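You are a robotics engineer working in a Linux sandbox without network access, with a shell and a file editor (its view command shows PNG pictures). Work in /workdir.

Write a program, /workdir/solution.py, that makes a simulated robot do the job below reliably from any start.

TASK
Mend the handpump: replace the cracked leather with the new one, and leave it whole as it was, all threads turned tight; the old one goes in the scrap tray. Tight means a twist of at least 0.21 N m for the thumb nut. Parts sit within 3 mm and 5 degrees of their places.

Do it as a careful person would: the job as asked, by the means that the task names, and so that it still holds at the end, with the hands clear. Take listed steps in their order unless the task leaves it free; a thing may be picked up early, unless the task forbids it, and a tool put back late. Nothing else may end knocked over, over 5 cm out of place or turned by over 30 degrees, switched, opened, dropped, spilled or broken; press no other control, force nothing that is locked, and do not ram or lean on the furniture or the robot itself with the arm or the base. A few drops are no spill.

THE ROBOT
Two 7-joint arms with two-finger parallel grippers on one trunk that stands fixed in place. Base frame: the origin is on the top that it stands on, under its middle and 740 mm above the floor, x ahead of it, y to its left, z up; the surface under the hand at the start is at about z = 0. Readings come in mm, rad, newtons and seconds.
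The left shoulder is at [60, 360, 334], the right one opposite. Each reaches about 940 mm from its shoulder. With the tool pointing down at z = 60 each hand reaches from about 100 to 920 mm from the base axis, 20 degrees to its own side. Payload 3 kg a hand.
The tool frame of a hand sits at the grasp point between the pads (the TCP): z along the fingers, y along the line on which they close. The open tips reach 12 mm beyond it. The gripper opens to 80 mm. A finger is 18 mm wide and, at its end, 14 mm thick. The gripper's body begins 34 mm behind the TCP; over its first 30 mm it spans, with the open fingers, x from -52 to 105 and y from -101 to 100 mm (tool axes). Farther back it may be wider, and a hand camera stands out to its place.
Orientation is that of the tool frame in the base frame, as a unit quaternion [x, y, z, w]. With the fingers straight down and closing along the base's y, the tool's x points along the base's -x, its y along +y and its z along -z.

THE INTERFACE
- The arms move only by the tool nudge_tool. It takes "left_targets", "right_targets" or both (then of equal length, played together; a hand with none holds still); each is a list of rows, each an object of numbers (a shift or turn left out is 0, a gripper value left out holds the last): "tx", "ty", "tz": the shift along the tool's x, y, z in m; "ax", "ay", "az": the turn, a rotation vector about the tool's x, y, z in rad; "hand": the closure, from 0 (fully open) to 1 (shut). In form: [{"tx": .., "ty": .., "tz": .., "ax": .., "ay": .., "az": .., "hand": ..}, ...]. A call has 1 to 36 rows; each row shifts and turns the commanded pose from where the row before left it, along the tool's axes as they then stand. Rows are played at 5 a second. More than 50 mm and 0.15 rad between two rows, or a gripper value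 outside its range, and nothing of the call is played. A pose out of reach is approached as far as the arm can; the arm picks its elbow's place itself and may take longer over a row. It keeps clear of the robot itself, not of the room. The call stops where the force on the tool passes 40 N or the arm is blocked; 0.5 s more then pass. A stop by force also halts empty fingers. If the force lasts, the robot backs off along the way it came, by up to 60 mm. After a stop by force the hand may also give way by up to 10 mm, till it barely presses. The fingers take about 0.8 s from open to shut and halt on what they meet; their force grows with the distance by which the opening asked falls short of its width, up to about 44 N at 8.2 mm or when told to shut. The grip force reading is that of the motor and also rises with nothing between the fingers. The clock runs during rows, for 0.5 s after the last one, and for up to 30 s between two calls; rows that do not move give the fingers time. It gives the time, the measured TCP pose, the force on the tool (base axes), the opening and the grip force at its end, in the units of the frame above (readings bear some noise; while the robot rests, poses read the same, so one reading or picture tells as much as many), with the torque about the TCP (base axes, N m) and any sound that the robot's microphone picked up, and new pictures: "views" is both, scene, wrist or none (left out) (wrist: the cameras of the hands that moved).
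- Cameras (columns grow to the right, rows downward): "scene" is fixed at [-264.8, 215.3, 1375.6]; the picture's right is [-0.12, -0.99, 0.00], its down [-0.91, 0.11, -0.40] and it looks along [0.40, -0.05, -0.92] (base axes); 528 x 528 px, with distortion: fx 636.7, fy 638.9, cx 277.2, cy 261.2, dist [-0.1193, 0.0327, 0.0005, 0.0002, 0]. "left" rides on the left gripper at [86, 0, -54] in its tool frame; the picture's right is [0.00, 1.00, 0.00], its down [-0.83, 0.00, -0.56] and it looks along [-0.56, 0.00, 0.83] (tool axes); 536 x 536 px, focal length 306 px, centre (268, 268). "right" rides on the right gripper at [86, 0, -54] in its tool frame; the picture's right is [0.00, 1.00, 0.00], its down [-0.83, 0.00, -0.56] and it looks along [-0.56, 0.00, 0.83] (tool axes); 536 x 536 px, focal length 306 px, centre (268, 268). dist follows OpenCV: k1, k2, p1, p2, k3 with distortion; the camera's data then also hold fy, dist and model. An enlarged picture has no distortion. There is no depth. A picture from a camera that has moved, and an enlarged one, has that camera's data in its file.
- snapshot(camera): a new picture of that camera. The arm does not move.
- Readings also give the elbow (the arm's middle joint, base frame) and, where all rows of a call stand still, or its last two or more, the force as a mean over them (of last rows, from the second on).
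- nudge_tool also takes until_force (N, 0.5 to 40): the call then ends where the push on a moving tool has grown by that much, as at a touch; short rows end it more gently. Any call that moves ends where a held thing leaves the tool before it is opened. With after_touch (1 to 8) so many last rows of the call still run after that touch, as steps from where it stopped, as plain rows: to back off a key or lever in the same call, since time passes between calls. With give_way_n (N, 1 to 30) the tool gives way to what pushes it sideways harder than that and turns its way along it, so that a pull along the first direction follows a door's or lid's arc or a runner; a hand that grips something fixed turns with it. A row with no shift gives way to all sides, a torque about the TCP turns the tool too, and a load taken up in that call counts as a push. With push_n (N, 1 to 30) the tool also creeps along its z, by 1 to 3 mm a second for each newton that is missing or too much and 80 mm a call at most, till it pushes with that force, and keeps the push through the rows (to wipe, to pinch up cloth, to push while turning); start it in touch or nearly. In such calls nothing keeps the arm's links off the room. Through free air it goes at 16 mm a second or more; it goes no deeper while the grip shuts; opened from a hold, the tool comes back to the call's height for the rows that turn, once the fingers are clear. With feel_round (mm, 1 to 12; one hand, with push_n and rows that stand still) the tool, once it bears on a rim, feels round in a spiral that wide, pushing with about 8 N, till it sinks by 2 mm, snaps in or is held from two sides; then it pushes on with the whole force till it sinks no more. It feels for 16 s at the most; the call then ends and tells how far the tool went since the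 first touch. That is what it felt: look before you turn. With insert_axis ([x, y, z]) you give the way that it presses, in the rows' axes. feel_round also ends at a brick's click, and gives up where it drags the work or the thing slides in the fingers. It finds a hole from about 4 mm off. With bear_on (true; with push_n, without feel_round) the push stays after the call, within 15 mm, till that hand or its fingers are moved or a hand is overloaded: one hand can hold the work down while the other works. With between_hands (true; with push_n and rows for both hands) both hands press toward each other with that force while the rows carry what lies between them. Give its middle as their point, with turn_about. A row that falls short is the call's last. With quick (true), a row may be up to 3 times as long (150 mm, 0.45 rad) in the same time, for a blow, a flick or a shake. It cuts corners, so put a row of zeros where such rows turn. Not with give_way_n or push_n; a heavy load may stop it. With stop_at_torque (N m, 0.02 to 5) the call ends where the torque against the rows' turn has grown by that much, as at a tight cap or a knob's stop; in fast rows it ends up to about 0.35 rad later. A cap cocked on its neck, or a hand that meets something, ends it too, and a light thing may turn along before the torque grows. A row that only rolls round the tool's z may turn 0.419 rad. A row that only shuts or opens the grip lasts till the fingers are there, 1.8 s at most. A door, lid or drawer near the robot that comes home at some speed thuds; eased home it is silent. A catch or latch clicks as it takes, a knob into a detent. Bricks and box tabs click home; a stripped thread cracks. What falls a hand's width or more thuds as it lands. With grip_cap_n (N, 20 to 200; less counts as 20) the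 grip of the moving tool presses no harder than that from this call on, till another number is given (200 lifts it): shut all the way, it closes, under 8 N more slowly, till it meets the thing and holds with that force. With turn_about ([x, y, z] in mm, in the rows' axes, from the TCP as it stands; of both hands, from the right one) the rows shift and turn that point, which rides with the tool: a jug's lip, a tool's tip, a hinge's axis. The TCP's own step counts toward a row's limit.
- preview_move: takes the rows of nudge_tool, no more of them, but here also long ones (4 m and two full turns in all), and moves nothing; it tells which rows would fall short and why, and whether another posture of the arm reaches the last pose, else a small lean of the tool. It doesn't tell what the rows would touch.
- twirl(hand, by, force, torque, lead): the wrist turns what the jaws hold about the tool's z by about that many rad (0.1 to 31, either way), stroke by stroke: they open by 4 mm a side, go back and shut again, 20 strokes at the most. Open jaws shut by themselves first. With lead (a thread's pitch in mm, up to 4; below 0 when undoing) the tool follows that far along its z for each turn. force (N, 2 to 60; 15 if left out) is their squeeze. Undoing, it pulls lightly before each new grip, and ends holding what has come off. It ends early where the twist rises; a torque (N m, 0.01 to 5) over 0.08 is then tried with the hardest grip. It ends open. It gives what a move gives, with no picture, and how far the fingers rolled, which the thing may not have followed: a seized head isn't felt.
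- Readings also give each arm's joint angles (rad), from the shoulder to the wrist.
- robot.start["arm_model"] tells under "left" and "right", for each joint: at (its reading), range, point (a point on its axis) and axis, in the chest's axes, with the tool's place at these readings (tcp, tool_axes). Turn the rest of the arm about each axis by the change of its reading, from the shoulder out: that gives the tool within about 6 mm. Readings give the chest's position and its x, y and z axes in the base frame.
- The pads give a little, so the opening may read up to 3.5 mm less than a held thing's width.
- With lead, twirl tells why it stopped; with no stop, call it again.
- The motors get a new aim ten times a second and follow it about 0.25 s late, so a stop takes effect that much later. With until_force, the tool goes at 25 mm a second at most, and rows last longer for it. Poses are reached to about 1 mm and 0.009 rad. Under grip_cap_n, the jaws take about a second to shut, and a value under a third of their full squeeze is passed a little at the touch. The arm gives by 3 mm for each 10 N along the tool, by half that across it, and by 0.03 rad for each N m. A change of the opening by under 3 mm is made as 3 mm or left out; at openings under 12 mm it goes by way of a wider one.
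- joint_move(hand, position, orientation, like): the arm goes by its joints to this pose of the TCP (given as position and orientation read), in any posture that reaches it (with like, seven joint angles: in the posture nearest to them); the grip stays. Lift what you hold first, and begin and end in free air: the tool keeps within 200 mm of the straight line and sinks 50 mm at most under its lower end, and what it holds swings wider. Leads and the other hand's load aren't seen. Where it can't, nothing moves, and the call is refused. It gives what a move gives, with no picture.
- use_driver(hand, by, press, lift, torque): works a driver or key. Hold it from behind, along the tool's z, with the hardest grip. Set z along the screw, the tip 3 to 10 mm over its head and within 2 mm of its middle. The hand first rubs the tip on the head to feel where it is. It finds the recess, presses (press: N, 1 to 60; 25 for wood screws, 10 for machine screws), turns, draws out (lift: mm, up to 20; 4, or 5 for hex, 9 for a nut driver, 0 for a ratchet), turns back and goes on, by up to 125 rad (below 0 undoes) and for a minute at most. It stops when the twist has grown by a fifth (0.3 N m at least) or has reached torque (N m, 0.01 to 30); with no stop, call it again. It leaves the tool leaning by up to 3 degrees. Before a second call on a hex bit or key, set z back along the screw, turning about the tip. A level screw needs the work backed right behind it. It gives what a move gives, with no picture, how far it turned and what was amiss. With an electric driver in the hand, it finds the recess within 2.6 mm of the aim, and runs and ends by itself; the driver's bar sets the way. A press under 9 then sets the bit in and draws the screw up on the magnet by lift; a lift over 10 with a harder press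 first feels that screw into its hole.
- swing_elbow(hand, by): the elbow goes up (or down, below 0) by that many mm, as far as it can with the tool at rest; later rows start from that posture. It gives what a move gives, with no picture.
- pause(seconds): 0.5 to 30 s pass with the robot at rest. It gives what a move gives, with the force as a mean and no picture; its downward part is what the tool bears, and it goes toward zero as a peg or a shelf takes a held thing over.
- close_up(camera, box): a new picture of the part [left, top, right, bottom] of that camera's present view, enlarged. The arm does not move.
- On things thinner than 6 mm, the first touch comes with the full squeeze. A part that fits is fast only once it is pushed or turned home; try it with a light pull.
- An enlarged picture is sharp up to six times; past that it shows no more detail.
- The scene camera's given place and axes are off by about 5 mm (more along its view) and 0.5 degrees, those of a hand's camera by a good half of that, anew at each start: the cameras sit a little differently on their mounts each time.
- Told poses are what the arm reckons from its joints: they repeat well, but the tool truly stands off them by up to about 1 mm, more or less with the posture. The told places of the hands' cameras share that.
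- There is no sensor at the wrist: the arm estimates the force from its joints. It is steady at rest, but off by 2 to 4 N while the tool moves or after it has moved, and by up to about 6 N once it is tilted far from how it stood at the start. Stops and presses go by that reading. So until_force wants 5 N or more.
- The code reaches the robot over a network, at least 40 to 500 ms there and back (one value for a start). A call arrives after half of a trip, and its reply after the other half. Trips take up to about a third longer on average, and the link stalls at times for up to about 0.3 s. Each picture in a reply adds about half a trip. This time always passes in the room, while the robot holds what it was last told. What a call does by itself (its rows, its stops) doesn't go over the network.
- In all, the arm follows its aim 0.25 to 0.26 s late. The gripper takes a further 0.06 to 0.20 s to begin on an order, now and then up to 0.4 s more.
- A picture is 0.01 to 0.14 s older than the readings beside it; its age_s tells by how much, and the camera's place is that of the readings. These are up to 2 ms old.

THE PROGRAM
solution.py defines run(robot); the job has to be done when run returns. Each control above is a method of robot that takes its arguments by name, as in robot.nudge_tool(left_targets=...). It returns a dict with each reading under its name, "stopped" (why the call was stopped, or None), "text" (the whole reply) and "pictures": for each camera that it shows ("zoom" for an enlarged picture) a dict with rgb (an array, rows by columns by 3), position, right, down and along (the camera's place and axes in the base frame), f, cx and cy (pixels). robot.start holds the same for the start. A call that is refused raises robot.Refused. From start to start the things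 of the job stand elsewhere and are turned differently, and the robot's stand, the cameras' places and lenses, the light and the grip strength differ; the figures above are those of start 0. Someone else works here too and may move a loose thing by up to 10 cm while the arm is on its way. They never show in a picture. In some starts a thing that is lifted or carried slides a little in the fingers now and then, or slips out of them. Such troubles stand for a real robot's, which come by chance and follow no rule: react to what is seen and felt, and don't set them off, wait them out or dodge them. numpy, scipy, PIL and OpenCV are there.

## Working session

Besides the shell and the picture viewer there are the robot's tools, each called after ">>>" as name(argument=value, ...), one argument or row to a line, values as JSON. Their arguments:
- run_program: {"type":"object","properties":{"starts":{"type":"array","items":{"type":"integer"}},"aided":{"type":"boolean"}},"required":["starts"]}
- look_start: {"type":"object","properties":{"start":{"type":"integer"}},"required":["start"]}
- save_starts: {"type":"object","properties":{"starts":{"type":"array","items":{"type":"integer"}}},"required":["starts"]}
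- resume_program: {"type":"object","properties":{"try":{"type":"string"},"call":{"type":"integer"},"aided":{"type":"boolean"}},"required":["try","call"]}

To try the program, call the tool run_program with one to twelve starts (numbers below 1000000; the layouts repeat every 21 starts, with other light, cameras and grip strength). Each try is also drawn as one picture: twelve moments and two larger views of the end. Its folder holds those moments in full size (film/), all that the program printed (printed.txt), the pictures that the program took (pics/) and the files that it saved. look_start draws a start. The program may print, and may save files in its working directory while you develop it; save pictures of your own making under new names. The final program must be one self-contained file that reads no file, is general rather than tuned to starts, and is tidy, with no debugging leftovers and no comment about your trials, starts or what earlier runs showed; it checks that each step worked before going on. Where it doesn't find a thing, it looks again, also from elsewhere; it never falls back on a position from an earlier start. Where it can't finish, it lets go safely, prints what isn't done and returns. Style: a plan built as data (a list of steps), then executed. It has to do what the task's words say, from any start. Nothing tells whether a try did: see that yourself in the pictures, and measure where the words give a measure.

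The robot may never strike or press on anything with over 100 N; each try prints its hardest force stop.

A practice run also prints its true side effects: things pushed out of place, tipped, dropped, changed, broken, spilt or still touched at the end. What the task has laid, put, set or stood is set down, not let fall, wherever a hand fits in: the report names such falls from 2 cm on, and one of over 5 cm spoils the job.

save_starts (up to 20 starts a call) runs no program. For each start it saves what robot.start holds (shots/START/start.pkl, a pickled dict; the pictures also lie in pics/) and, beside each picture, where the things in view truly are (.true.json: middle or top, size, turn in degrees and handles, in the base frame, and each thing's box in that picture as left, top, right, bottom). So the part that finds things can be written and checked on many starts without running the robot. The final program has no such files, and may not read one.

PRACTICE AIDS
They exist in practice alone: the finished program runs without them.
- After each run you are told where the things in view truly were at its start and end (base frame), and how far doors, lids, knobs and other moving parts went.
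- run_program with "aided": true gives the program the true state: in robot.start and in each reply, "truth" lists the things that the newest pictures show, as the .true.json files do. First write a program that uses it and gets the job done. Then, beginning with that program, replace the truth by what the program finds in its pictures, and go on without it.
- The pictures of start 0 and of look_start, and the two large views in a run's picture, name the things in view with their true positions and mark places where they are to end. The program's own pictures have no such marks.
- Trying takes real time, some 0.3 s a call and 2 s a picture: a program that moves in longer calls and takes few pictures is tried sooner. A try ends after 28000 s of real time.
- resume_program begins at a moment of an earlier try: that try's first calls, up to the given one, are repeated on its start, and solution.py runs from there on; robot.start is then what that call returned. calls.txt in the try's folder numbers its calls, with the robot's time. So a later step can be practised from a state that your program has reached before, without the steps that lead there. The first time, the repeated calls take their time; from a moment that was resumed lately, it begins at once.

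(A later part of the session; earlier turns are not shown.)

```bash
cd /workdir && cat src/g_*.py; cat dev/build.py; cat dev/harness.py 2>/dev/null
```

```text
# ----------------------------------------------------------------------------------------- the job

PITCH, THREAD = 1.25, 7.5
TIGHT, WANTED_TWIST = .21, .36
FOUND = .55
ON_BENCH = (6, 6, 0, 0, 0, 5), (5, 5, .01, .01, .01, 4)


def merit(found):
    return found.share * found.count


class Job:
    """The arms, where the things are, and the steps."""

    def __init__(self, robot):
        self.arms = [Arm(robot, side) for side in SIDES]
        self.random = np.random.default_rng(0)
        self.at = {}
        self.turns, self.felt = {}, {}
        self.holding = None

    # What is where

    def other(self, arm):
        return self.arms[arm is self.arms[0]]

    def seat(self, name):
        return self.at['base'] @ SEATS[name]

    def seated(self, name):
        if name not in SEATS or name not in self.at:
            return False
        off = inverse(self.seat(name)) @ self.at[name]
        return np.linalg.norm(off[:2, 3]) < 8 and -5 < off[2, 3] < 12

    def shift_base(self, T):
        change = T @ inverse(self.at['base'])
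        for name in [name for name in self.at if self.seated(name)] + ['base']:
            self.at[name] = change @ self.at[name]

    def note_stud(self, name, place):
        """Set the base by the places at which its studs were felt."""
        self.felt[name] = np.r_[place[:2], 0.]
        if len(self.felt) == 2:
            line = self.felt['right nut'] - self.felt['left nut']
            self.shift_base(level(*sum(self.felt.values()) / 2, np.degrees(np.arctan2(line[1], line[0]))))
        else:
            self.shift_base(pose((self.felt[name] - self.seat(name)[:3, 3]) * [1, 1, 0]) @ self.at['base'])

    def solids(self, *but):
        return MAST + [s for name, T in self.at.items() if name not in but for s in placed(T, THINGS[name][0].solids)]

    def screens(self, *but):
        return self.solids(*but) + [s for arm in self.arms for s in foot_solids(arm.chain.points[0, 1])]

    def room(self, arm, opening, but=None, more=()):
        other = self.other(arm)
        robot = foot_solids(other.chain.points[0, 1]) + placed(np.eye(4), other.chain.solids(other.joints), 15.)
        unknown = [] if 'leaflet' in self.at else [block((140, -2000, 0), (2000, 2000, 275))]
        return Room(arm.chain, [BENCH, *WALLS, *robot, *unknown, *more, *self.solids(but)], opening, self.random)

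    def travel(self, arm, posture):
        arm.travel(self.room(arm, arm.width).path(arm.joints, posture))

    def rest(self):
        for arm in self.arms:
            if np.abs(arm.joints - REST).max() > .05:
                self.travel(arm, REST)

    # Looking

    def fit_upright(self, views, name, guess, wider=1.):
        """A level thing's pose in whichever of the views shows it best."""
        kind = THINGS[name][0]
        spans, slack = np.array(ON_BENCH, float) * wider
        if kind is NUT:
            spans[5], slack[5] = 0., .01
        fits = [fit([view], kind, guess, spans, slack, self.screens(name)) for view in views if view]
        return max(fits, key=merit, default=Fit(guess, 0., 0, None))

    def examine(self, arms, name, guess, wider=1.):
        """Fit a thing in enlarged pictures; of a loose leather, also tell which way its hinge points."""
        points = apply(guess, THINGS[name][0].edges(1e6 * UP)[:, :3])
        centre = (points.min(0) + points.max(0)) / 2
        views = [arm.look(centre, np.linalg.norm(points - centre, axis=1).max() + 14 * wider) for arm in arms]
        found = self.fit_upright(views, name, guess, wider)
        if name == 'new leather' and sum(hinge_side(view, found.pose) for view in views if view) < -.05:
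            return found._replace(pose=found.pose @ level(0, 0, 0, 180))
        return found

    def seek(self, name, arms, views):
        """Search the whole bench for a thing."""
        kind = THINGS[name][0]
        known, inner = Solids(self.screens(name)), kind.edges(1e6 * UP)[:, :3] * [.85, .85, 1]
        guesses = [T for T in search(views, kind, (-100, -560), (640, 560), 0.)
                   if (known.distance(apply(T, inner)) > 0).mean() > .95]
        for rough in sorted((self.fit_upright(views, name, T, 1.5) for T in guesses[:5]), key=merit, reverse=True)[:2]:
            found = self.examine(arms, name, rough.pose) if rough.share > .4 else rough
            if found.share > FOUND and found.count > 14:
                self.at[name] = found.pose
                return True
        return False

    def survey(self, names):
        """Check from the resting arms that things are where they were, and search for those that are not."""
        self.rest()
        views = [arm.look() for arm in self.arms]
        for name in names:
            if name in self.at:
                found = self.fit_upright(views, name, self.at[name])
                if self.seated(name) or found.share > FOUND or found.count == 0:
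                    continue
                if self.examine(self.arms, name, self.at[name]).share > FOUND:
                    continue
            if not self.seek(name, self.arms, views) and not self.look_around(name):
                raise Trouble(f'the {name} is not to be seen')

    def look_around(self, name):
        """Search for a thing from other places over the bench."""
        for arm, sign in zip(self.arms, (1, -1)):
            for x, y in ((290, 100), (200, 20), (460, 150), (420, 380)):
                room = self.room(arm, arm.width)
                Q, _ = room.postures(np.array([stance((x, sign * y, 400), 180, -25)]), 20)
                if len(Q):
                    self.travel(arm, Q[np.linalg.norm(Q - REST, axis=1).argmin()])
                    if self.seek(name, [arm], [arm.look()]):
                        self.rest()
                        return True
            self.rest()
        return False

    def see_held(self, arm, name, held, views):
        """The pose of a held thing in the tool's frame, as the views show it."""
        kind, hold = THINGS[name]
        T = arm.pose @ held
        pivot = level(0, 0, hold.height, arm.stance[3] - yaw_of(T))
        spin = 0 if kind is NUT else 5
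        found = fit(views, about(kind, pivot), T @ pivot, (5, 0, 5, 0, 6, spin), (2, .7, 1.5, .6, 2, .01 + spin / 2), self.screens(name))
        if found.share < .45:
            raise Trouble(f'the {name} is not seen in the hand')
        return inverse(arm.pose) @ found.pose @ inverse(pivot)

    # Handling

    def route(self, name, near, fars):
        kind, hold = THINGS[name]
        for _ in range(3):
            routes = []
            for arm in self.arms:
                room = self.room(arm, hold.opening, name)
                taken = takings(room, self.room(arm, hold.opening, name, placed(near, kind.solids)), hold, near)
                routes += [r for r in [best_route(arm, room, taken, name, near, fars)] if r]
            if routes:
                return min(routes, key=lambda r: r.cost)
        raise Trouble(f'neither arm has a way to carry the {name}')

    def reach_for(self, arm, name, end):
        """Bring the open jaws round a thing; returns the stance, and the thing's pose in the tool's frame."""
        hold = THINGS[name][1]
        held = inverse(tool_pose(end.grip)) @ end.pose
        arm.go([hold.opening])
        self.travel(arm, end.posture)
        arm.stance = stance_of(arm.aim, end.gate[3])
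        found = self.examine([arm], name, end.pose)
        if found.share < FOUND or apart(found.pose, end.pose)[1] > 20:
            raise Trouble(f'the {name} is not where it was')
        grip = stance_for(found.pose, held, end.grip[3])
        arm.go([backed(grip, GATE - 15)])
        if arm.feel(grip, 12., step=5.):
            arm.move([end.gate])
            raise Trouble(f'the fingers met something on the way to the {name}')
        if not self.seated(name):
            self.at[name] = found.pose
        return grip, inverse(arm.pose) @ found.pose

    def check_grip(self, arm, name):
        if abs(arm.width - THINGS[name][1].width) > 4.5:
            raise Trouble(f'the jaws do not hold the {name}')

    def carry(self, arm, name, held, source, goal, onto_studs=False):
        """Lift the gripped thing, carry it over, set it down at the goal's pose and keep hold of it."""
        self.check_grip(arm, name)
        self.holding = arm, name
        hold = THINGS[name][1]
        if arm.feel(raised(arm.stance, min(source.lifted[2] - arm.stance[2], 26)), 25., step=4.):
            raise Trouble(f'the {name} does not come free')
        arm.go([source.lifted, source.over, goal.over, goal.lifted], step=18., swing=6.)
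        self.check_grip(arm, name)
        held = self.see_held(arm, name, held, [arm.look(apply(arm.pose @ held, 10 * UP), 45 if hold is NUT_HOLD else 200)])
        if onto_studs:
            return self.thread_on(arm, name, held, goal)
        target = stance_for(goal.pose, held, goal.grip[3])
        arm.go([raised(target, 14)])
        if not arm.feel(raised(target, -5), 8.) or arm.pose[2, 3] > target[2] + 4:
            raise Trouble(f'the {name} did not come to rest')
        self.at[name] = level(*(arm.pose @ held)[:2, 3], goal.pose[2, 3], yaw_of(goal.pose))
        return held

    def sight_over_studs(self, arm, name, held):
        """Measure the base and the held thing in the same pictures, so that the cameras' errors cancel."""
        centre = apply(self.at['base'], 60 * UP)
        own, far = arm.look(), self.other(arm).look(centre, 135)
        screens = self.screens(name, 'base') + placed(arm.pose @ held, THINGS[name][0].solids)
        found = fit([own], BASE, self.at['base'], (4, 4, 0, 0, 0, 0), (2, 2, .3, .01, .01, .5), screens)
        if found.share > FOUND and THINGS[name][0] is not NUT:
            own.shift(self.at['base'] @ inverse(found.pose))
        if THINGS[name][0] is NUT:
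            return self.see_held(arm, name, held, [arm.look(apply(arm.pose @ held, 0 * UP), 34)])
        views = [own]
        if far:
            far.screens += placed(arm.pose, hand_solids(arm.width)) + arm.chain.solids(arm.joints)[1:]
            found = fit([far], BASE, self.at['base'], (8, 8, 0, 0, 0, 0), (5, 5, .3, .01, .01, .5), screens)
            if found.share > FOUND and found.count > 30:
                far.shift(self.at['base'] @ inverse(found.pose))
                views.append(far)
        return self.see_held(arm, name, held, views)

    def thread_on(self, arm, name, held, goal):
        """Lower the held thing over the studs."""
        is_nut = THINGS[name][0] is NUT
        clear = STUD_TOP - SEATS[name][2, 3]
        rests = THREAD if is_nut else 0.

        def over_seat(height):
            return stance_for(pose(height * UP) @ self.seat(name), held, goal.grip[3])
        for dither in ((0, 0), (0, 0), (1.3, 0), (-1.3, 0), (0, 1.3), (0, -1.3), (2.4, 0), (-2.4, 0)):
            arm.go([over_seat(clear + 5)], step=10.)
            self.check_grip(arm, name)
            held = self.sight_over_studs(arm, name, held)
            aside = turn('z', goal.grip[3]) @ [*dither, 0]
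            arm.go([shifted(over_seat(clear + 3), aside)], step=5.)
            for force in (8., 14.):
                met = arm.feel(shifted(over_seat(rests - 4), aside), force)
                height = (inverse(self.seat(name)) @ arm.pose @ held)[2, 3]
                if met and height < rests + 3:
                    self.at[name] = self.seat(name) @ pose(rests * UP)
                    return held
                if height > clear - 3:
                    break
            arm.go([raised(arm.stance, clear + 5 - height)], step=5.)
        raise Trouble(f'the {name} does not go over the studs')

    def let_go(self, arm, name):
        opening = THINGS[name][1].opening
        self.holding = None
        arm.go([opening, opening, backed(arm.stance, GATE)], step=15.)

    # The nuts

    def feel_centre(self, arm, name, s, half):
        """Grip a nut on its stud from two sides; each grip draws the hand to the nut's middle."""
        lines = []
        for angle in (half, -half):
            arm.go([NUT_HOLD.opening, swung(s, angle), swung(s, angle), 0., 0.])
            self.check_grip(arm, name)
            lines.append([*arm.pose[:2, 1], arm.pose[:2, 1] @ arm.pose[:2, 3]])
        lines = np.array(lines)
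        return np.r_[np.linalg.solve(lines[:, :2], lines[:, 2]), s[2:]]

    def comes_up(self, arm, way):
        """Follow a way that ends gripping a nut, and pull lightly; tells whether the nut came along."""
        pulled = raised(way[-1], 3.)
        arm.go([*way, pulled, pulled, pulled], swing=8.5)
        return arm.pose[2, 3] > way[-1][2] + 1.6

    def unscrew(self, arm, name, s, half):
        s = self.feel_centre(arm, name, s, half)
        self.note_stud(name, s)
        turns, way = self.turns.get(name, 0.), []
        while turns < 12:
            start = raised(swung(s, -half), min(THREAD, PITCH * turns))
            way += [NUT_HOLD.opening, start, start] if way else [start]
            turns += half / 180
            end = raised(swung(s, half), min(THREAD, PITCH * turns))
            free = self.comes_up(arm, way + [0., end])
            self.check_grip(arm, name)
            self.turns[name] = turns
            if free:
                return inverse(tool_pose(end)) @ level(*s[:2], end[2] - NUT_HOLD.height, yaw_of(self.seat(name)) + end[3] - s[3])
            way = [end]
        raise Trouble(f'the {name} does not come off')

    def tighten(self, arm, name, s, half):
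        """Run a nut down stroke by stroke, the last ones in short turns while the twist is watched."""
        left, free_running, twist = self.turns[name], [], 0.
        while left > -3:
            start = raised(swung(s, half), np.clip(PITCH * left, 0, THREAD))
            left -= half / 180
            end = raised(swung(s, -half), np.clip(PITCH * left, 0, THREAD) - .7)
            arm.go([NUT_HOLD.opening, start, start, 0.] + [end] * (left > 1.3), swing=8.5)
            self.check_grip(arm, name)
            if left > 1.3:
                continue
            readings = []
            for k, step in enumerate(np.linspace(start, end, 7)[1:]):
                arm.go([step, step, step])
                readings.append(arm.read('wrist_torque')[2])
                twist = readings[k] - np.mean([r[k] for r in free_running[:2]]) if len(free_running) > 1 else 0.
                if twist > WANTED_TWIST:
                    return twist
            free_running.append(readings)
        return twist

    # The steps

    def find_things(self):
        self.rest()
        for arm in self.arms:
            arm.calibrate()
        self.survey(['handpump'])
        views, found = [arm.look() for arm in self.arms], self.at.pop('handpump')
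        self.at['base'] = max((self.fit_upright(views, 'handpump', found @ level(0, 0, 0, yaw)) for yaw in (0, 180)), key=merit).pose
        for name in ('pump', 'cracked leather', 'right nut', 'left nut'):
            self.at[name] = self.seat(name)
        self.survey(['tray', 'new leather', 'leaflet'])

    def take_off(self, name, destination):
        """Take a part from the base to the tray, or to a free spot on the bench."""
        kind = THINGS[name][0]
        if destination == 'tray':
            fars = [(self.at['tray'] @ level(0, 0, TRAY_FLOOR, yaw), 0.) for yaw in (0, 180)]
        else:
            fars = free_spots(kind, self.screens(), self.at[name])
        route = self.route(name, self.at[name], fars)
        arm = route.arm
        grip, held = self.reach_for(arm, name, route.near)
        if kind is NUT:
            held = self.unscrew(arm, name, grip, route.half)
            held = inverse(tool_pose(route.near.grip)) @ route.near.pose
        else:
            arm.go([0., 0.])
        self.carry(arm, name, held, route.near, route.far)
        self.let_go(arm, name)

    def put_on(self, name):
        """Bring a part from the bench onto the base, and turn it tight if it is a nut."""
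        kind = THINGS[name][0]
        yaws = range(0, 360, 10) if kind is NUT else [0]
        route = self.route(name, self.seat(name), [(self.at[name] @ level(0, 0, 0, yaw), 0.) for yaw in yaws])
        arm = route.arm
        _, held = self.reach_for(arm, name, route.far)
        arm.go([0., 0.])
        held = self.carry(arm, name, held, route.far, route.near, onto_studs=True)
        if kind is NUT:
            resting = self.at[name]
            arm.go([stance_for(resting @ level(0, 0, -1.5, -route.half), held, arm.stance[3])])
            twist = self.tighten_from(arm, name, route)
            print(f'{name}: twist {twist:.2f} N m')
        self.let_go(arm, name)

    def tighten_from(self, arm, name, route):
        s = stance((*self.at[name][:2, 3], route.near.grip[2]), *route.near.grip[3:])
        s = self.feel_centre(arm, name, raised(s, THREAD), route.half)
        twist = self.tighten(arm, name, raised(s, -THREAD), route.half)
        arm.go([NUT_HOLD.opening, raised(s, -THREAD)])
        self.at[name] = self.seat(name)
        return twist


PLAN = [
    ('find the things', Job.find_things),
    ('take off the right nut', Job.take_off, 'right nut', 'bench'),
    ('take off the left nut', Job.take_off, 'left nut', 'bench'),
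    ('lift off the pump', Job.take_off, 'pump', 'bench'),
    ('put the cracked leather in the scrap tray', Job.take_off, 'cracked leather', 'tray'),
    ('lay the new leather on the base', Job.put_on, 'new leather'),
    ('put the pump back', Job.put_on, 'pump'),
    ('screw on the left nut', Job.put_on, 'left nut'),
    ('screw on the right nut', Job.put_on, 'right nut'),
]


def run(robot):
    job = Job(robot)
    for title, step, *arguments in PLAN:
        step(job, *arguments)
        job.survey([name for name in job.at if name != 'base'])
import sys,glob,base64
# usage: build.py final | dev [state.pkl|-] [steps]
src=''.join(open(f).read() for f in sorted(glob.glob('/workdir/src/*.py')))
if sys.argv[1]!='final':
    res=base64.b64encode(open(sys.argv[2],'rb').read()).decode() if len(sys.argv)>2 and sys.argv[2]!='-' else None
    steps=eval(sys.argv[3]) if len(sys.argv)>3 else None
    src+="\nRESUME=%r\nSTEPS=%r\nTRACE='examine seek see_held route reach_for carry thread_on feel_centre unscrew tighten look_around recover'.split()\n"%(res,steps)
    if len(sys.argv)>4: src+=open(sys.argv[4]).read()
    src+=open('/workdir/dev/harness.py').read()
open('/workdir/solution.py','w').write(src); compile(src,'s','exec'); print(len(src.split('\n')),'lines')


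# ======================================================================== practice harness (dev only)
import pickle, base64, traceback, time as _time, functools
np.set_printoptions(precision=2, suppress=True, linewidth=220)
_log = open('log.txt', 'w'); _looks = []; _S = dict(n=0, job=None, truth=None)
def LOG(*a):
    print(*a, file=_log, flush=True)
def P(T):
    return '(%.1f %.1f %.1f y%.1f t%.1f)' % (*T[:3, 3], yaw_of(T), tilt_of(T))
def brief(x):
    if isinstance(x, Fit): return '%s share %.2f n %d' % (P(x.pose), x.share, x.count)
    if isinstance(x, Route): return 'Route %s c%.1f half %g near %s far %s' % (x.arm.side, x.cost, x.half, x.near.grip, x.far.grip)
    if isinstance(x, Arm): return x.side
    if isinstance(x, np.ndarray): return P(x) if x.shape == (4, 4) else str(x)
    if isinstance(x, (str, float, int, bool)) or x is None: return str(x)
    if isinstance(x, tuple) and not hasattr(x, '_fields'): return ' '.join(map(brief, x))
    return '.'
class Spy:
    def __init__(s, robot):
        s.r = robot; s.start = robot.start; s.Refused = robot.Refused
    def __getattr__(s, name):
        def call(**k):
            try:
                r = getattr(s.r, name)(**k)
            except s.Refused as e:
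                _S['n'] += 1; LOG('#%d REFUSED' % _S['n'], name, e); raise
            _S['n'] += 1; _S['truth'] = r.get('truth')
            side = k.get('hand') or k.get('camera') or ('left' if 'left_targets' in k else 'right' if 'right_targets' in k else None)
            extra = [l[:200] for l in r['text'].split('\n') if l and not l.startswith(('left_', 'right_', 'chest', 'time', 'left joints', 'right joints', 'truth'))]
            line = '#%d %s %s t%s' % (_S['n'], name[:5], side and side[0], r.get('time'))
            if name in ('nudge_tool', 'joint_move'):
                T = pose(r[side + '_position'], Rotation.from_quat(r[side + '_orientation']).as_matrix())
                a = _S['job'].arms[side == 'right']
                line += ' r%d %s' % (len(k.get(side + '_targets', [])), stance_of(T))
                if name == 'nudge_tool':
                    line += ' e%s lag%.2f' % (T[:3, 3] - a.aim[:3, 3], Rotation.from_matrix(T[:3, :3] @ a.aim[:3, :3].T).as_rotvec(degrees=True)[2])
                line += ' F%s Tz%.2f w%.1f g%.0f' % (np.array(r[side + '_wrist_force']), r[side + '_wrist_torque'][2], r[side + '_gripper_width'], r[side + '_grasp_force'])
            if name in ('snapshot', 'close_up'):
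                extra = [e for e in extra if 'sound' in e]
                now = ['%s[%g %g %g] y%g t%g' % (t['name'][:7], *t['centre'], t['yaw'], t.get('tilt') or 0) for t in r.get('truth') or [] if 'centre' in t]
                line += ' ' + ' '.join(x for x in now if x not in _S.setdefault('told', set())); _S['told'].update(now)
            LOG(line, extra or '')
            return r
        return call
def _traced(f):
    @functools.wraps(f)
    def g(self, *a, **k):
        t = _time.process_time()
        try:
            r = f(self, *a, **k)
        except Trouble as e:
            LOG('   !!', f.__name__, brief(a), '->', e); raise
        more = ' abs ' + P(a[0].pose @ r) if f.__name__ in ('see_held',) else ''
        LOG('   >', f.__name__, brief(a), '->', brief(r) + more, '[%.1fs]' % (_time.process_time() - t))
        return r
    return g
for _n in TRACE:
    if hasattr(Job, _n): setattr(Job, _n, _traced(getattr(Job, _n)))
_fit = fit
def fit(views, kind, guess, *a, **k):
    r = _fit(views, kind, guess, *a, **k)
    import sys
    who = sys._getframe(1).f_code.co_name
    if who not in ('<listcomp>', 'fit_upright'): LOG('      fit', who, len(views), brief(r), 'moved', (inverse(guess) @ r.pose)[:3, 3], 'err', r.error)
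    return r
_look = Arm.look
def look(self, *a, **k):
    v = _look(self, *a, **k)
    if v:
        j = _S['job']
        _looks.append(dict(n=_S['n'], side=self.side, pose=self.pose, width=self.width, q=self.joints, mount=self.mount, at=dict(j.at), truth=_S['truth']))
        pickle.dump(_looks, open('looks.pkl', 'wb'))
    return v
Arm.look = look
_init = Job.__init__
def init(self, robot):
    _init(self, robot); _S['job'] = self
    if RESUME:
        st = pickle.loads(base64.b64decode(RESUME)); _S['n'] = st['n']
        self.__dict__.update(st['job'])
        for arm, d in zip(self.arms, st['arms']): arm.__dict__.update(d)
Job.__init__ = init
def _marked(i, step):
    @functools.wraps(step)
    def g(job, *a):
        st = dict(n=_S['n'], step=i, job={k: v for k, v in job.__dict__.items() if k not in ('arms', 'holding')}, start=job.arms[0].robot.start,
                  arms=[{k: getattr(x, k) for k in ('aim', 'stance', 'mount')} for x in job.arms])
        st['start'] = {k: v for k, v in st['start'].items() if k in ('arm_model', 'chest position')}
        if not job.holding: pickle.dump(st, open('state_%d_%d.pkl' % (i, _S['n']), 'wb'))
        LOG('=== step', i, a, 'after call', _S['n'])
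        return step(job, *a)
    return g
PLAN = [(p[0], _marked(i, p[1]), *p[2:]) for i, p in enumerate(PLAN)]
if RESUME:
    _st = pickle.loads(base64.b64decode(RESUME)); PLAN = PLAN[_st['step']:]
if STEPS: PLAN = [p for p in PLAN if p[0] in STEPS] if isinstance(STEPS, list) else PLAN[:STEPS]
_run = run
def run(robot):
    spy = Spy(robot)
    if RESUME:
        spy.start = dict(_st['start'], **robot.start)
        if len(spy.start.get('pictures') or {}) < 2 or 'left' not in spy.start['pictures']:
            spy.start['pictures'] = {s: robot.snapshot(camera=s)['pictures'][s] for s in SIDES}
            _st['n'] += 2; globals()['RESUME'] = base64.b64encode(pickle.dumps(_st))
    try:
        _run(spy)
    except Exception:
        LOG(traceback.format_exc()); print(traceback.format_exc()[-500:])
```

```bash
cd /workdir; cat dev/x2.py dev/x3.py dev/rep.py dev/vis.py dev/t5.py; ls runs | tail -20; ls dev/keep; ls dev/keep/014_start1 | head -20
```

```text
np.set_printoptions(precision=2, suppress=True, linewidth=220)
class Bare(Arm):
    def __init__(s, robot, side):
        s.robot, s.side, s.reading = robot, side, robot.start
        s.aim, s.stance = s.pose, stance_of(s.pose)
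    def show(s, tag='', pic=False):
        t = ''
        if pic:
            o = 'left' if s.side == 'right' else 'right'
            tr = {(x['name'], tuple(x['centre'])): x for c in (s.side, o) for x in s.robot.snapshot(camera=c).get('truth', []) if 'centre' in x}
            t = ' '.join('%s%s y%s t%s' % (x['name'][:7], x['centre'], x['yaw'], x.get('tilt')) for x in tr.values() if x['name'][:3] in WATCH)
        print(tag, stance_of(s.pose), 'e', s.pose[:3, 3] - s.aim[:3, 3], 'F', s.read('wrist_force'), 'T', s.read('wrist_torque'), 'w', s.width, [l[:60] for l in s.reading['text'].split('\n') if l.startswith(('heard', 'stopped'))], t)
WATCH = ('bra', 'cra')
def busy(robot):
    return min((Bare(robot, s) for s in SIDES), key=lambda a: a.pose[2, 3])
WATCH=('cra',)
def run(robot):
    a = busy(robot); a.pause(); g = stance((186.3,-70.1,88.5),-179.4,0)
    def trial(tag, s, after=(0,0,0,0,0), hs=(3,6,9,12), pic=False, step=3., **k):
        a.go([44., raised(s, 1), raised(s, 1), s, 0., 0.]); s = s + after
        out = []
        for h in hs:
            t = raised(s, h); a.move([t, t, t], step=step, **k); out.append('%.1f/%.0f/%.2f' % (a.pose[2,3]-t[2], a.read('wrist_force')[2], a.read('wrist_torque')[2]))
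        if pic:
            for i in range(4): a.pause(1); print('   hold', a.pose[:3,3], a.read('wrist_force'))
        a.show(tag + '   ' + ' '.join(out), True)
        if k: a.aim, a.stance = a.pose, stance_of(a.pose, s[3])
        a.feel(raised(s, 3), 15., step=3.); a.go([44., 44.])
    a.go([raised(a.stance, 3), raised(g, 3)])
    trial('x-1', g, (-1.2,0,0,0,0), pic=True)
    trial('x+1', g, (1.2,0,0,0,0))
    trial('x-2', g, (-2.2,0,0,0,0))
    trial('pre+3', shifted(g,(3,0,0)))
    trial('pre-3', shifted(g,(-3,0,0)))
    trial('give', g, give_way_n=1)
    trial('fast', g, hs=(14,), step=14.)
    for az in (45, 90, 90):
        a.go([raised(a.stance, 20), raised(swung(g, az), 20)])
        trial('az%d' % az, swung(g, az))
exec(open('/workdir/dev/vis.py').read())
for f in ('e_arms','f_routes','g_job'): exec(compile(open(f'/workdir/src/{f}.py').read(),f,'exec'))
def looks(run): return {d['n']:d for d in pickle.load(open(f'{run}/looks.pkl','rb'))}
def rview(run,n):
    L=looks(run); d=L[n]; p=load(sorted(glob.glob(f'{run}/pics/*.png'))[list(L).index(n)-len(L)]); v=View(p,d['pose']@d['mount'] if 'mount' in d else d['pose']@MOUNT,placed(d['pose'],hand_solids(d['width']))); v.rgb=p['rgb']; v.d=d; return v
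def P(T): return '(%.1f %.1f %.1f y%.1f t%.1f)' % (*T[:3, 3], yaw_of(T), tilt_of(T))
def others(at,*but): return MAST+[s for n,T in at.items() if n not in but for s in placed(T,THINGS[n][0].solids)]
def groups(v,parts,T,others,win=.6):
    "mean outward miss (mm) per edge group; parts: name -> f(eye) rows"
    out={}
    for k,f in parts.items():
        pr=Probe(v,Kind(f),T,others)
        if not len(pr.rows): continue
        m,_,w=nearest_edges(pr,T,win); ok=w>0
        out[k]=(m/pr.pixels)[ok],len(m)
    return out
def showgroups(gs):
    for k in sorted({k for g in gs for k in g}):
        m=np.concatenate([g[k][0] for g in gs if k in g]); n=sum(g[k][1] for g in gs if k in g)
        if len(m): print('  %-14s found %3d/%3d median %.2f iqr %.2f'%(k,len(m),n,np.median(m),np.subtract(*np.percentile(m,[75,25]))))
        else: print('  %-14s none of %d'%(k,n))
import sys,pickle,glob,time; sys.path.insert(0,'/workdir/dev')
for f in sorted(glob.glob('/workdir/src/[a-d]_*.py')): exec(compile(open(f).read(),f,'exec'))
from pio import load
from ortho import truth
np.set_printoptions(precision=2,suppress=True,linewidth=200)
def layout(i):
    th=truth(i); x,y,_=th['brass pump']['centre']; x-=11
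    extra={1:(185,143,-94),9:(289,223,-69),19:(228,203,-57)}
    f=lambda t:level(*t['centre'][:2],0,t['yaw'])
    tray=f(th['scrap tray']) if 'scrap tray' in th else level(*extra[i%21][:2],0,extra[i%21][2])
    return dict(base=level(x,y,0,-90),tray=tray,new=f(th['new leather']),leaflet=f(th['pump leaflet']))
def mount(i,side):
    s=pickle.load(open(f'/workdir/shots/{i}/start.pkl','rb'))
    T=pose(s[side+'_position'],Rotation.from_quat(s[side+'_orientation']).as_matrix()); v=View(s['pictures'][side])
    f=fit([v],Kind(finger_edges(80)),T,[9,9,9,0,0,0],[3,3,3,.3,.3,.3])
    return inverse(f.pose@inverse(T)@v.camera)@v.camera@np.eye(4) if 0 else inverse(v.camera)@T@inverse(f.pose)@v.camera, inverse(v.camera)@T
def view(path,mt,w=80):
    p=load(path); v0=View(p); v=View(p,mt[0],placed(v0.camera@mt[1],hand_solids(w))); v.rgb=p['rgb']; return v
def draw(v,items,K=1.5):
    im=cv2.resize(v.rgb[...,::-1].copy(),None,fx=K,fy=K,interpolation=cv2.INTER_CUBIC)
    for kind,T,others in items:
        pr=Probe(v,kind,T,others)
        if not len(pr.rows): continue
        m,_,w=nearest_edges(pr,T,.4)
        for uv,ww in zip(v.project(apply(T,pr.rows[:,:3])),w): cv2.circle(im,tuple(int(a*16) for a in uv*K-.5),20,(0,255,0) if ww>0 else (255,0,255),-1,cv2.LINE_AA,4)
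    return im
def sheet(ims,cols,path='/workdir/dev/v.jpg'):
    ims=ims+[0*ims[0]]*(-len(ims)%cols)
    cv2.imwrite(path,np.vstack([np.hstack(ims[i:i+cols]) for i in range(0,len(ims),cols)]))
def diff(A,B,period=360):
    return np.r_[(A[:3,3]-B[:3,3]),(yaw_of(A)-yaw_of(B)+period/2)%period-period/2]
exec(open('/workdir/dev/vis.py').read())
for f in ('e_arms','f_routes'): exec(compile(open(f'/workdir/src/{f}.py').read(),f,'exec'))
FIX=MAST+foot_solids(360)+foot_solids(-360)
rng=np.random.default_rng(0)
def things(at,*but): return [s for n,T in at.items() if n not in but for s in placed(T,THINGS[n][0].solids)]
def plan(ch,at,name,near,fars):
    kind,hold=THINGS[name]; out=[]
    for side,oth in (('left','right'),('right','left')):
        sol=[BENCH]+WALLS+MAST+foot_solids(ch[oth].points[0,1])+placed(np.eye(4),ch[oth].solids(REST),15)+things(at,name)
        r0=Room(ch[side],sol,hold.opening,rng); r1=Room(ch[side],sol+placed(near,kind.solids),hold.opening,rng)
        tk=takings(r0,r1,hold,near); r=best_route(side,r0,tk,name,near,fars)
        if r: out.append((r,r1,len(tk)))
    return min(out,key=lambda r:r[0].cost) if out else (None,None,0)
for i in map(int,sys.argv[1:]):
    st=pickle.load(open(f'shots/{i}/start.pkl','rb')); ch={s:Chain(st,s) for s in SIDES}; Ly=layout(i); B=Ly['base']
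    at={'base':B,'tray':Ly['tray'],'leaflet':Ly['leaflet'],'new leather':Ly['new']}
    for n in ('pump','cracked leather','right nut','left nut'): at[n]=B@SEATS[n]
    print('---',i,B[:2,3])
    for name,back in (('right nut',0),('left nut',0),('pump',0),('cracked leather',0),('new leather',1),('pump',1),('left nut',1),('right nut',1)):
        t=time.time(); near=B@SEATS[name]; kind=THINGS[name][0]
        if back: fars=[(at[name]@level(0,0,0,y),0) for y in (range(0,360,15) if kind is NUT else [0])]
        elif name=='cracked leather': fars=[(at['tray']@level(0,0,4,y),0) for y in (0,180)]
        else: fars=free_spots(kind,FIX+things(at),near)
        r,room,n=plan(ch,at,name,near,fars)
        if r is None: print(name,back,'NO ROUTE'); continue
        t1=time.time()
        try: p=len(room.path(REST,(r.far if back else r.near).posture))
        except Trouble: p='NOPATH'
        print('%-8s'%name[:8],back,r.arm[0],'c%.1f'%r.cost,'n',n,'half',r.half,'az,lean',r.near.grip[3:],'far',r.far.grip[[0,1,3]].round(),'z',r.near.over[2],r.far.over[2],'path',p,'t %.1f %.1f'%(t1-t,time.time()-t1))
        at[name]=near if back else r.far.pose
010_start0
010_start1
010_start4
011_start0
011_start1
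011_start4
011_start9
012_start0
013_start1
014_start0
014_start1
014_start2
014_start3
014_start4
014_start9
015_start9
016_start1
017_start1
018_start1
019_start1
008_start1
008_start13
008_start15
008_start16
008_start17
008_start18
008_start19
008_start2
008_start3
008_start5
008_start6
008_start9
009_start4
014_start0
014_start1
014_start2
014_start3
014_start4
014_start9
r11
looks.pkl
pics
```

View /workdir/start0/pics/000_scene.png

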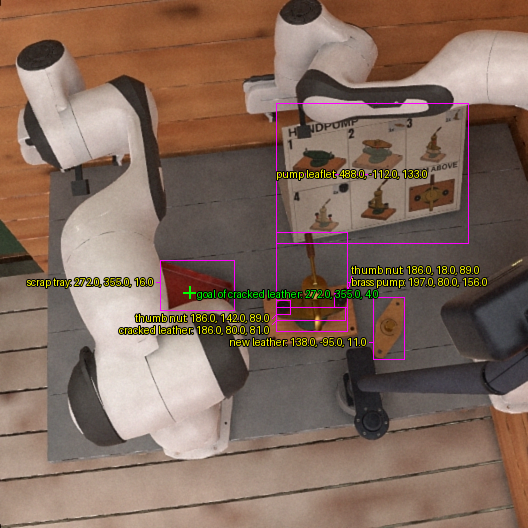

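```bash
cd /workdir && for s in 9 0 3 2; do echo "=== $s"; grep -v "^      fit" runs/014_start$s/log.txt | grep -v Traceback | grep -v '^  File\|^    [a-z^]' | tail -${N:-22} | cut -c1-230; done; ls runs/014_start9
```

```text
=== 9
#124 joint l t516.3 r0 [216.3  128.9  519.8   80.14 -75.86] F[ 0.  -1.5  3.8] Tz0.33 w76.0 g0 ['head pan, tilt: [-0.093, 1.201]']
#125 joint l t517.9 r0 [230.2   36.8  369.    81.16 -66.06] F[-0.5 -1.1  3.6] Tz0.20 w76.0 g0 ['head pan, tilt: [-0.093, 1.201]']
#126 joint l t519.6 r0 [186.6  -27.   222.9   90.58 -55.23] F[ 0.3 -0.3  2.4] Tz0.09 w76.0 g0 ['head pan, tilt: [-0.093, 1.201]']
#127 close l tNone  
   > examine . pump (186.3 30.2 74.0 y-89.5 t0.0) -> (187.2 31.0 74.0 y-90.1 t0.0) share 0.67 n 72 [0.1s]
#128 nudge l t521.1 r1 [186.9  -13.3  214.    90.04 -55.16] e[-0.22  0.73 -0.55] lag0.11 F[-0.4 -1.3  1.3] Tz0.04 w76.0 g0 ['head pan, tilt: [-0.093, 1.201]']
#129 nudge l t524.1 r11 [187.3   31.1  183.7   90.07 -55.09] e[0.12 0.07 0.69] lag0.15 F[ 0.9 -2.   8.4] Tz0.25 w76.2 g0 ['head pan, tilt: [-0.093, 1.201]']
   > reach_for left pump . -> [187.19  31.02 183.    89.93 -55.  ] (-90.0 0.2 62.7 y-179.7 t124.9) [0.2s]
#130 nudge l t526.1 r2 [186.9   31.2  182.9   90.07 -55.09] e[-0.28  0.17 -0.11] lag0.15 F[ 1.5 -1.7  2.5] Tz0.20 w51.8 g45 ['head pan, tilt: [-0.093, 1.201]']
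#131 nudge l t528.4 r7 [186.8   31.   208.7   90.07 -55.09] e[-0.38 -0.04 -0.3 ] lag0.14 F[ 0.2 -0.6 -3.8] Tz0.16 w51.8 g45 ['head pan, tilt: [-0.093, 1.201]']
#132 nudge l t535.8 r33 [450.4  419.5  134.2   89.85 -55.12] e[ 0.36 -0.53  0.23] lag-0.14 F[ 0.6 -0.2 -4. ] Tz0.10 w51.8 g45 ['head pan, tilt: [-0.093, 1.201]']
#133 close l tNone brass p[461 418 107] y-90 t0 cracked[450 418 32] y-90 t0 
   > see_held left pump (-90.0 0.2 62.7 y-179.7 t124.9) . -> (-90.0 0.5 59.7 y-179.8 t124.9) abs (451.0 417.1 26.2 y-90.2 t0.5) [0.1s]
#134 nudge l t537.3 r1 [449.8  422.3  121.7   89.78 -55.09] e[ 0.26 -0.06 -0.26] lag-0.32 F[ 0.   0.8 -4.1] Tz0.03 w51.8 g45 ['head pan, tilt: [-0.093, 1.201]']
#135 nudge l t539.7 r10 [450.1  422.1  112.9   89.93 -55.09] e[ 0.55 -0.29  9.97] lag-0.17 F[-0.1 -1.3 -3.2] Tz0.33 w51.8 g45 ['head pan, tilt: [-0.093, 1.201]', "stopped in row 8 (left hand): the force on the tool changed by as m
   !! carry left pump (-90.0 0.2 62.7 y-179.7 t124.9) . . -> the pump did not come to rest
    _run(spy)
    ~~~~^^^^^
    ~~~~^^^^^^^^^^^^^^^^^
    ~~~~~~~~~~^^^^^^^^^^^^^^^^^^^^^^^^^^^^^^^^^^^^^^^^
<run_path>.Trouble: the pump did not come to rest

=== 0
#47 nudge l t168.9 r29 [186.    17.8  100.7  -29.54  25.07] e[ 0.13 -0.31 -3.21] lag0.02 F[ 2.2 -3.7 -8.9] Tz-0.05 w27.0 g44 
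#48 nudge l t176.4 r29 [186.2   17.7  100.9  -29.13  24.77] e[ 0.3  -0.39 -3.32] lag0.43 F[ 4.  -3.4 -8.9] Tz0.13 w26.1 g44 
#49 nudge l t183.7 r29 [185.9   17.9  101.2  -29.26  24.9 ] e[ 0.02 -0.13 -3.33] lag0.30 F[  4.2  -4.1 -10.8] Tz-0.01 w27.0 g44 
#50 nudge l t190.9 r29 [185.9   17.6  101.4  -29.47  24.99] e[ 0.05 -0.5  -3.4 ] lag0.09 F[ 2.8 -2.8 -5.6] Tz0.00 w26.4 g44 
#51 nudge l t198.2 r29 [185.6   18.2  101.9  -29.16  25.15] e[-0.25  0.13 -3.21] lag0.40 F[  3.   -3.5 -10.2] Tz-0.02 w27.0 g45 
#52 nudge l t205.5 r29 [185.9   17.8  102.2  -29.18  24.82] e[ 0.02 -0.25 -3.23] lag0.38 F[ 3.6 -5.4 -8.8] Tz-0.12 w26.1 g44 
#53 nudge l t213.3 r29 [186.1   17.7  102.8  -29.39  25.02] e[ 0.22 -0.41 -2.98] lag0.17 F[ 3.8 -3.8 -9.4] Tz-0.05 w27.0 g45 
#54 nudge l t220.7 r29 [186.2   17.6  102.7  -29.14  25.12] e[ 0.3  -0.49 -3.36] lag0.42 F[ 4.5 -3.6 -8.2] Tz0.13 w26.1 g44 
#55 nudge l t227.9 r29 [185.8   18.   103.5  -29.44  25.08] e[-0.07 -0.01 -2.87] lag0.12 F[ 2.9 -2.3 -9.2] Tz-0.11 w27.0 g44 
#56 nudge l t235.3 r29 [186.    17.9  103.6  -29.26  24.79] e[ 0.1  -0.19 -3.04] lag0.30 F[ 2.8 -3.5 -8.2] Tz0.06 w26.1 g45 
#57 nudge l t242.7 r29 [185.7   17.7  107.3  -29.72  25.36] e[-0.22 -0.37  0.35] lag-0.16 F[ 0.6 -1.2  0.6] Tz-0.03 w27.0 g44 
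   > unscrew left right nut [185.42  18.16  96.5  -74.56  25.  ] 45.0 -> (7.4 0.0 15.9 y16.5 t155.0) [0.3s]
#58 nudge l t244.2 r3 [184.4   18.6  115.2  -29.67  25.76] e[-1.46  0.5  -2.26] lag-0.11 F[-1.8 -5.4 -6.2] Tz-0.23 w27.0 g44 
#59 nudge l t249.6 r22 [ 299.5  -120.     42.3   -45.08   24.95] e[-0.47 -0.03 -0.18] lag-0.08 F[ 0.6 -0.5  1.1] Tz0.06 w0.0 g32 ['stopped in row 22 (left hand): the held thing left the tool; the commanded pose is now the measured
   !! carry left right nut (7.4 0.0 15.9 y16.5 t155.0) . . -> the left arm stopped: stopped in row 22 (left hand): the held thing left the tool; the commanded pose is now the measured one
    _run(spy)
    ~~~~^^^^^
    ~~~~^^^^^^^^^^^^^^^^^
    ~~~~~~~~~~^^^^^^^^^^^^^^^^^^^^^^^^^^^^^^^^^^^^^^^^
    ~~~~~~^^^^^^^^^^^^^^^^^^^^^^^^^^^^^^^^^^^^^^^^^^^^^^^^^^^^^^^^^^^^^^^^^^^^^^^^^^
<run_path>.Trouble: the left arm stopped: stopped in row 22 (left hand): the held thing left the tool; the commanded pose is now the measured one

=== 3
#48 nudge l t149.0 r29 [185.3  -31.6  100.7  -29.9   25.08] e[-0.5   0.1  -3.17] lag0.15 F[  2.9  -0.8 -10. ] Tz-0.13 w27.2 g46 
#49 nudge l t156.3 r29 [185.7  -31.8  101.2  -29.99  24.93] e[-0.09 -0.08 -2.99] lag0.06 F[  1.7  -1.9 -10.1] Tz-0.03 w26.2 g46 
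#50 nudge l t163.8 r29 [186.1  -32.1  101.3  -29.9   25.08] e[ 0.28 -0.36 -3.2 ] lag0.15 F[ 2.1 -2.4 -9.6] Tz-0.04 w27.2 g46 
#51 nudge l t170.8 r29 [185.7  -31.9  101.6  -30.02  24.85] e[-0.18 -0.16 -3.22] lag0.03 F[ 2.4 -2.1 -8.4] Tz-0.06 w26.2 g45 
#52 nudge l t178.0 r29 [185.5  -31.8  101.9  -29.9   25.08] e[-0.31 -0.08 -3.27] lag0.15 F[ 1.8 -2.  -7.9] Tz-0.05 w27.2 g46 
#53 nudge l t184.9 r29 [186.1  -31.9  102.5  -29.89  24.73] e[ 0.31 -0.16 -2.99] lag0.16 F[  2.5  -1.2 -10.1] Tz0.10 w26.2 g46 
#54 nudge l t192.5 r29 [185.8  -31.8  102.8  -29.94  25.13] e[ 0.   -0.05 -2.91] lag0.10 F[ 1.2 -1.7 -9.6] Tz0.01 w27.2 g46 
#55 nudge l t199.5 r29 [186.1  -32.1  102.8  -29.98  24.95] e[ 0.29 -0.4  -3.27] lag0.07 F[ 2.8 -3.2 -7.4] Tz0.07 w26.2 g46 
#56 nudge l t206.5 r29 [186.3  -32.   103.3  -30.    25.07] e[ 0.5  -0.28 -3.08] lag0.04 F[ 2.3 -3.1 -9.6] Tz-0.16 w27.2 g46 
#57 nudge l t213.5 r29 [185.5  -32.   103.4  -29.86  25.17] e[-0.33 -0.26 -3.29] lag0.19 F[ 2.1 -0.1 -8.4] Tz-0.01 w26.2 g46 
#58 nudge l t220.7 r29 [185.6  -32.1  106.9  -30.22  25.07] e[-0.28 -0.37 -0.11] lag-0.17 F[-0.8 -0.1 -0.1] Tz-0.16 w27.2 g46 
   > unscrew left right nut [185.78 -31.4   96.5  -75.05  25.  ] 45.0 -> (7.4 -0.0 15.9 y16.5 t155.0) [0.3s]
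#59 nudge l t221.8 r3 [184.5  -31.7  115.7  -30.36  25.53] e[-1.32  0.   -1.82] lag-0.31 F[-2.3 -1.2 -5.4] Tz-0.27 w27.2 g46 
#60 nudge l t225.4 r20 [ 205.4  -124.4   104.6   -74.89   25.03] e[-4.57 25.59 62.06] lag0.12 F[-1.4  1.   1.1] Tz-0.09 w0.0 g33 ['heard: thud', 'stopped in row 16 (left hand): the held thing left the tool; the commanded pose is n
   !! carry left right nut (7.4 -0.0 15.9 y16.5 t155.0) . . -> the left arm stopped: stopped in row 16 (left hand): the held thing left the tool; the commanded pose is now the measured one
    _run(spy)
    ~~~~^^^^^
    ~~~~^^^^^^^^^^^^^^^^^
    ~~~~~~~~~~^^^^^^^^^^^^^^^^^^^^^^^^^^^^^^^^^^^^^^^^
    ~~~~~~^^^^^^^^^^^^^^^^^^^^^^^^^^^^^^^^^^^^^^^^^^^^^^^^^^^^^^^^^^^^^^^^^^^^^^^^^^
<run_path>.Trouble: the left arm stopped: stopped in row 16 (left hand): the held thing left the tool; the commanded pose is now the measured one

=== 2
#131 snaps r tNone  
=== step 4 ('cracked leather', 'tray') after call 131
   > route cracked leather (185.7 -19.8 70.0 y-90.2 t0.0) . -> Route right c1.8 half 0 near [185.73 -19.84  88.    14.79   0.  ] far [221.01 189.19  22.    27.51   0.  ] [6.3s]
#132 nudge r t506.8 r1 [ 297.6  -301.4   472.6  -179.98  -30.66] e[-0.15  0.38 -0.43] lag0.12 F[-1.   0.4  1.3] Tz0.33 w43.8 g0 
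#133 joint r t509.3 r0 [ 315.   -122.    299.    -83.77    1.25] F[-0.1 -0.9  2.1] Tz0.12 w43.8 g0 
#134 joint r t511.7 r0 [185.4  -19.4  157.8   14.93   0.01] F[0.4 0.1 1. ] Tz0.11 w43.8 g0 
#135 close r tNone  
   > examine . cracked leather (185.7 -19.8 70.0 y-90.2 t0.0) -> (186.0 -19.4 70.0 y-89.7 t0.0) share 0.96 n 69 [0.1s]
#136 nudge r t512.9 r1 [185.9  -19.3  142.4   15.29   0.13] e[-0.02  0.08 -0.6 ] lag-0.04 F[-1.   0.8  1. ] Tz-0.04 w43.8 g0 
#137 nudge r t515.9 r11 [185.6  -19.1   87.8   15.29   0.13] e[-0.32  0.28 -0.2 ] lag-0.04 F[0.4 1.5 1.1] Tz-0.03 w43.8 g0 
   > reach_for right cracked leather . -> [185.96 -19.39  88.    15.32  -0.  ] (0.3 0.3 17.8 y105.0 t179.8) [0.1s]
#138 nudge r t517.3 r2 [185.5  -19.7   87.8   15.06   0.11] e[-0.42 -0.32 -0.2 ] lag-0.26 F[ 0.7 -3.2  3. ] Tz-0.01 w20.4 g47 
#139 nudge r t519.4 r7 [185.9  -19.8  113.9   15.29   0.13] e[-0.02 -0.42 -0.1 ] lag-0.04 F[-1.   0.5 -0.8] Tz0.19 w20.8 g47 
#140 nudge r t520.9 r21 [185.9  -17.6  198.6   14.82  -0.01] e[ -35.14 -206.81  151.6 ] lag-12.69 F[-0.7  1.  -0.3] Tz0.02 w0.0 g36 ['stopped in row 6 (right hand): the held thing left the tool; the commanded pose is now the measu
   !! carry right cracked leather (0.3 0.3 17.8 y105.0 t179.8) . . -> the right arm stopped: stopped in row 6 (right hand): the held thing left the tool; the commanded pose is now the measured one
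    _run(spy)
    ~~~~^^^^^
    ~~~~^^^^^^^^^^^^^^^^^
    ~~~~~~~~~~^^^^^^^^^^^^^^^^^^^^^^^^^^^^^^^^^^^^^^^^
    ~~~~~~^^^^^^^^^^^^^^^^^^^^^^^^^^^^^^^^^^^^^^^^^^^^^^^^^^^^^^^^^^^^^^^^^^^^^^^^^^
<run_path>.Trouble: the right arm stopped: stopped in row 6 (right hand): the held thing left the tool; the commanded pose is now the measured one

calls.txt
film
film.png
log.txt
looks.pkl
pics
printed.txt
solution.py
state_0_0.pkl
state_1_26.pkl
state_2_75.pkl
state_3_122.pkl
```

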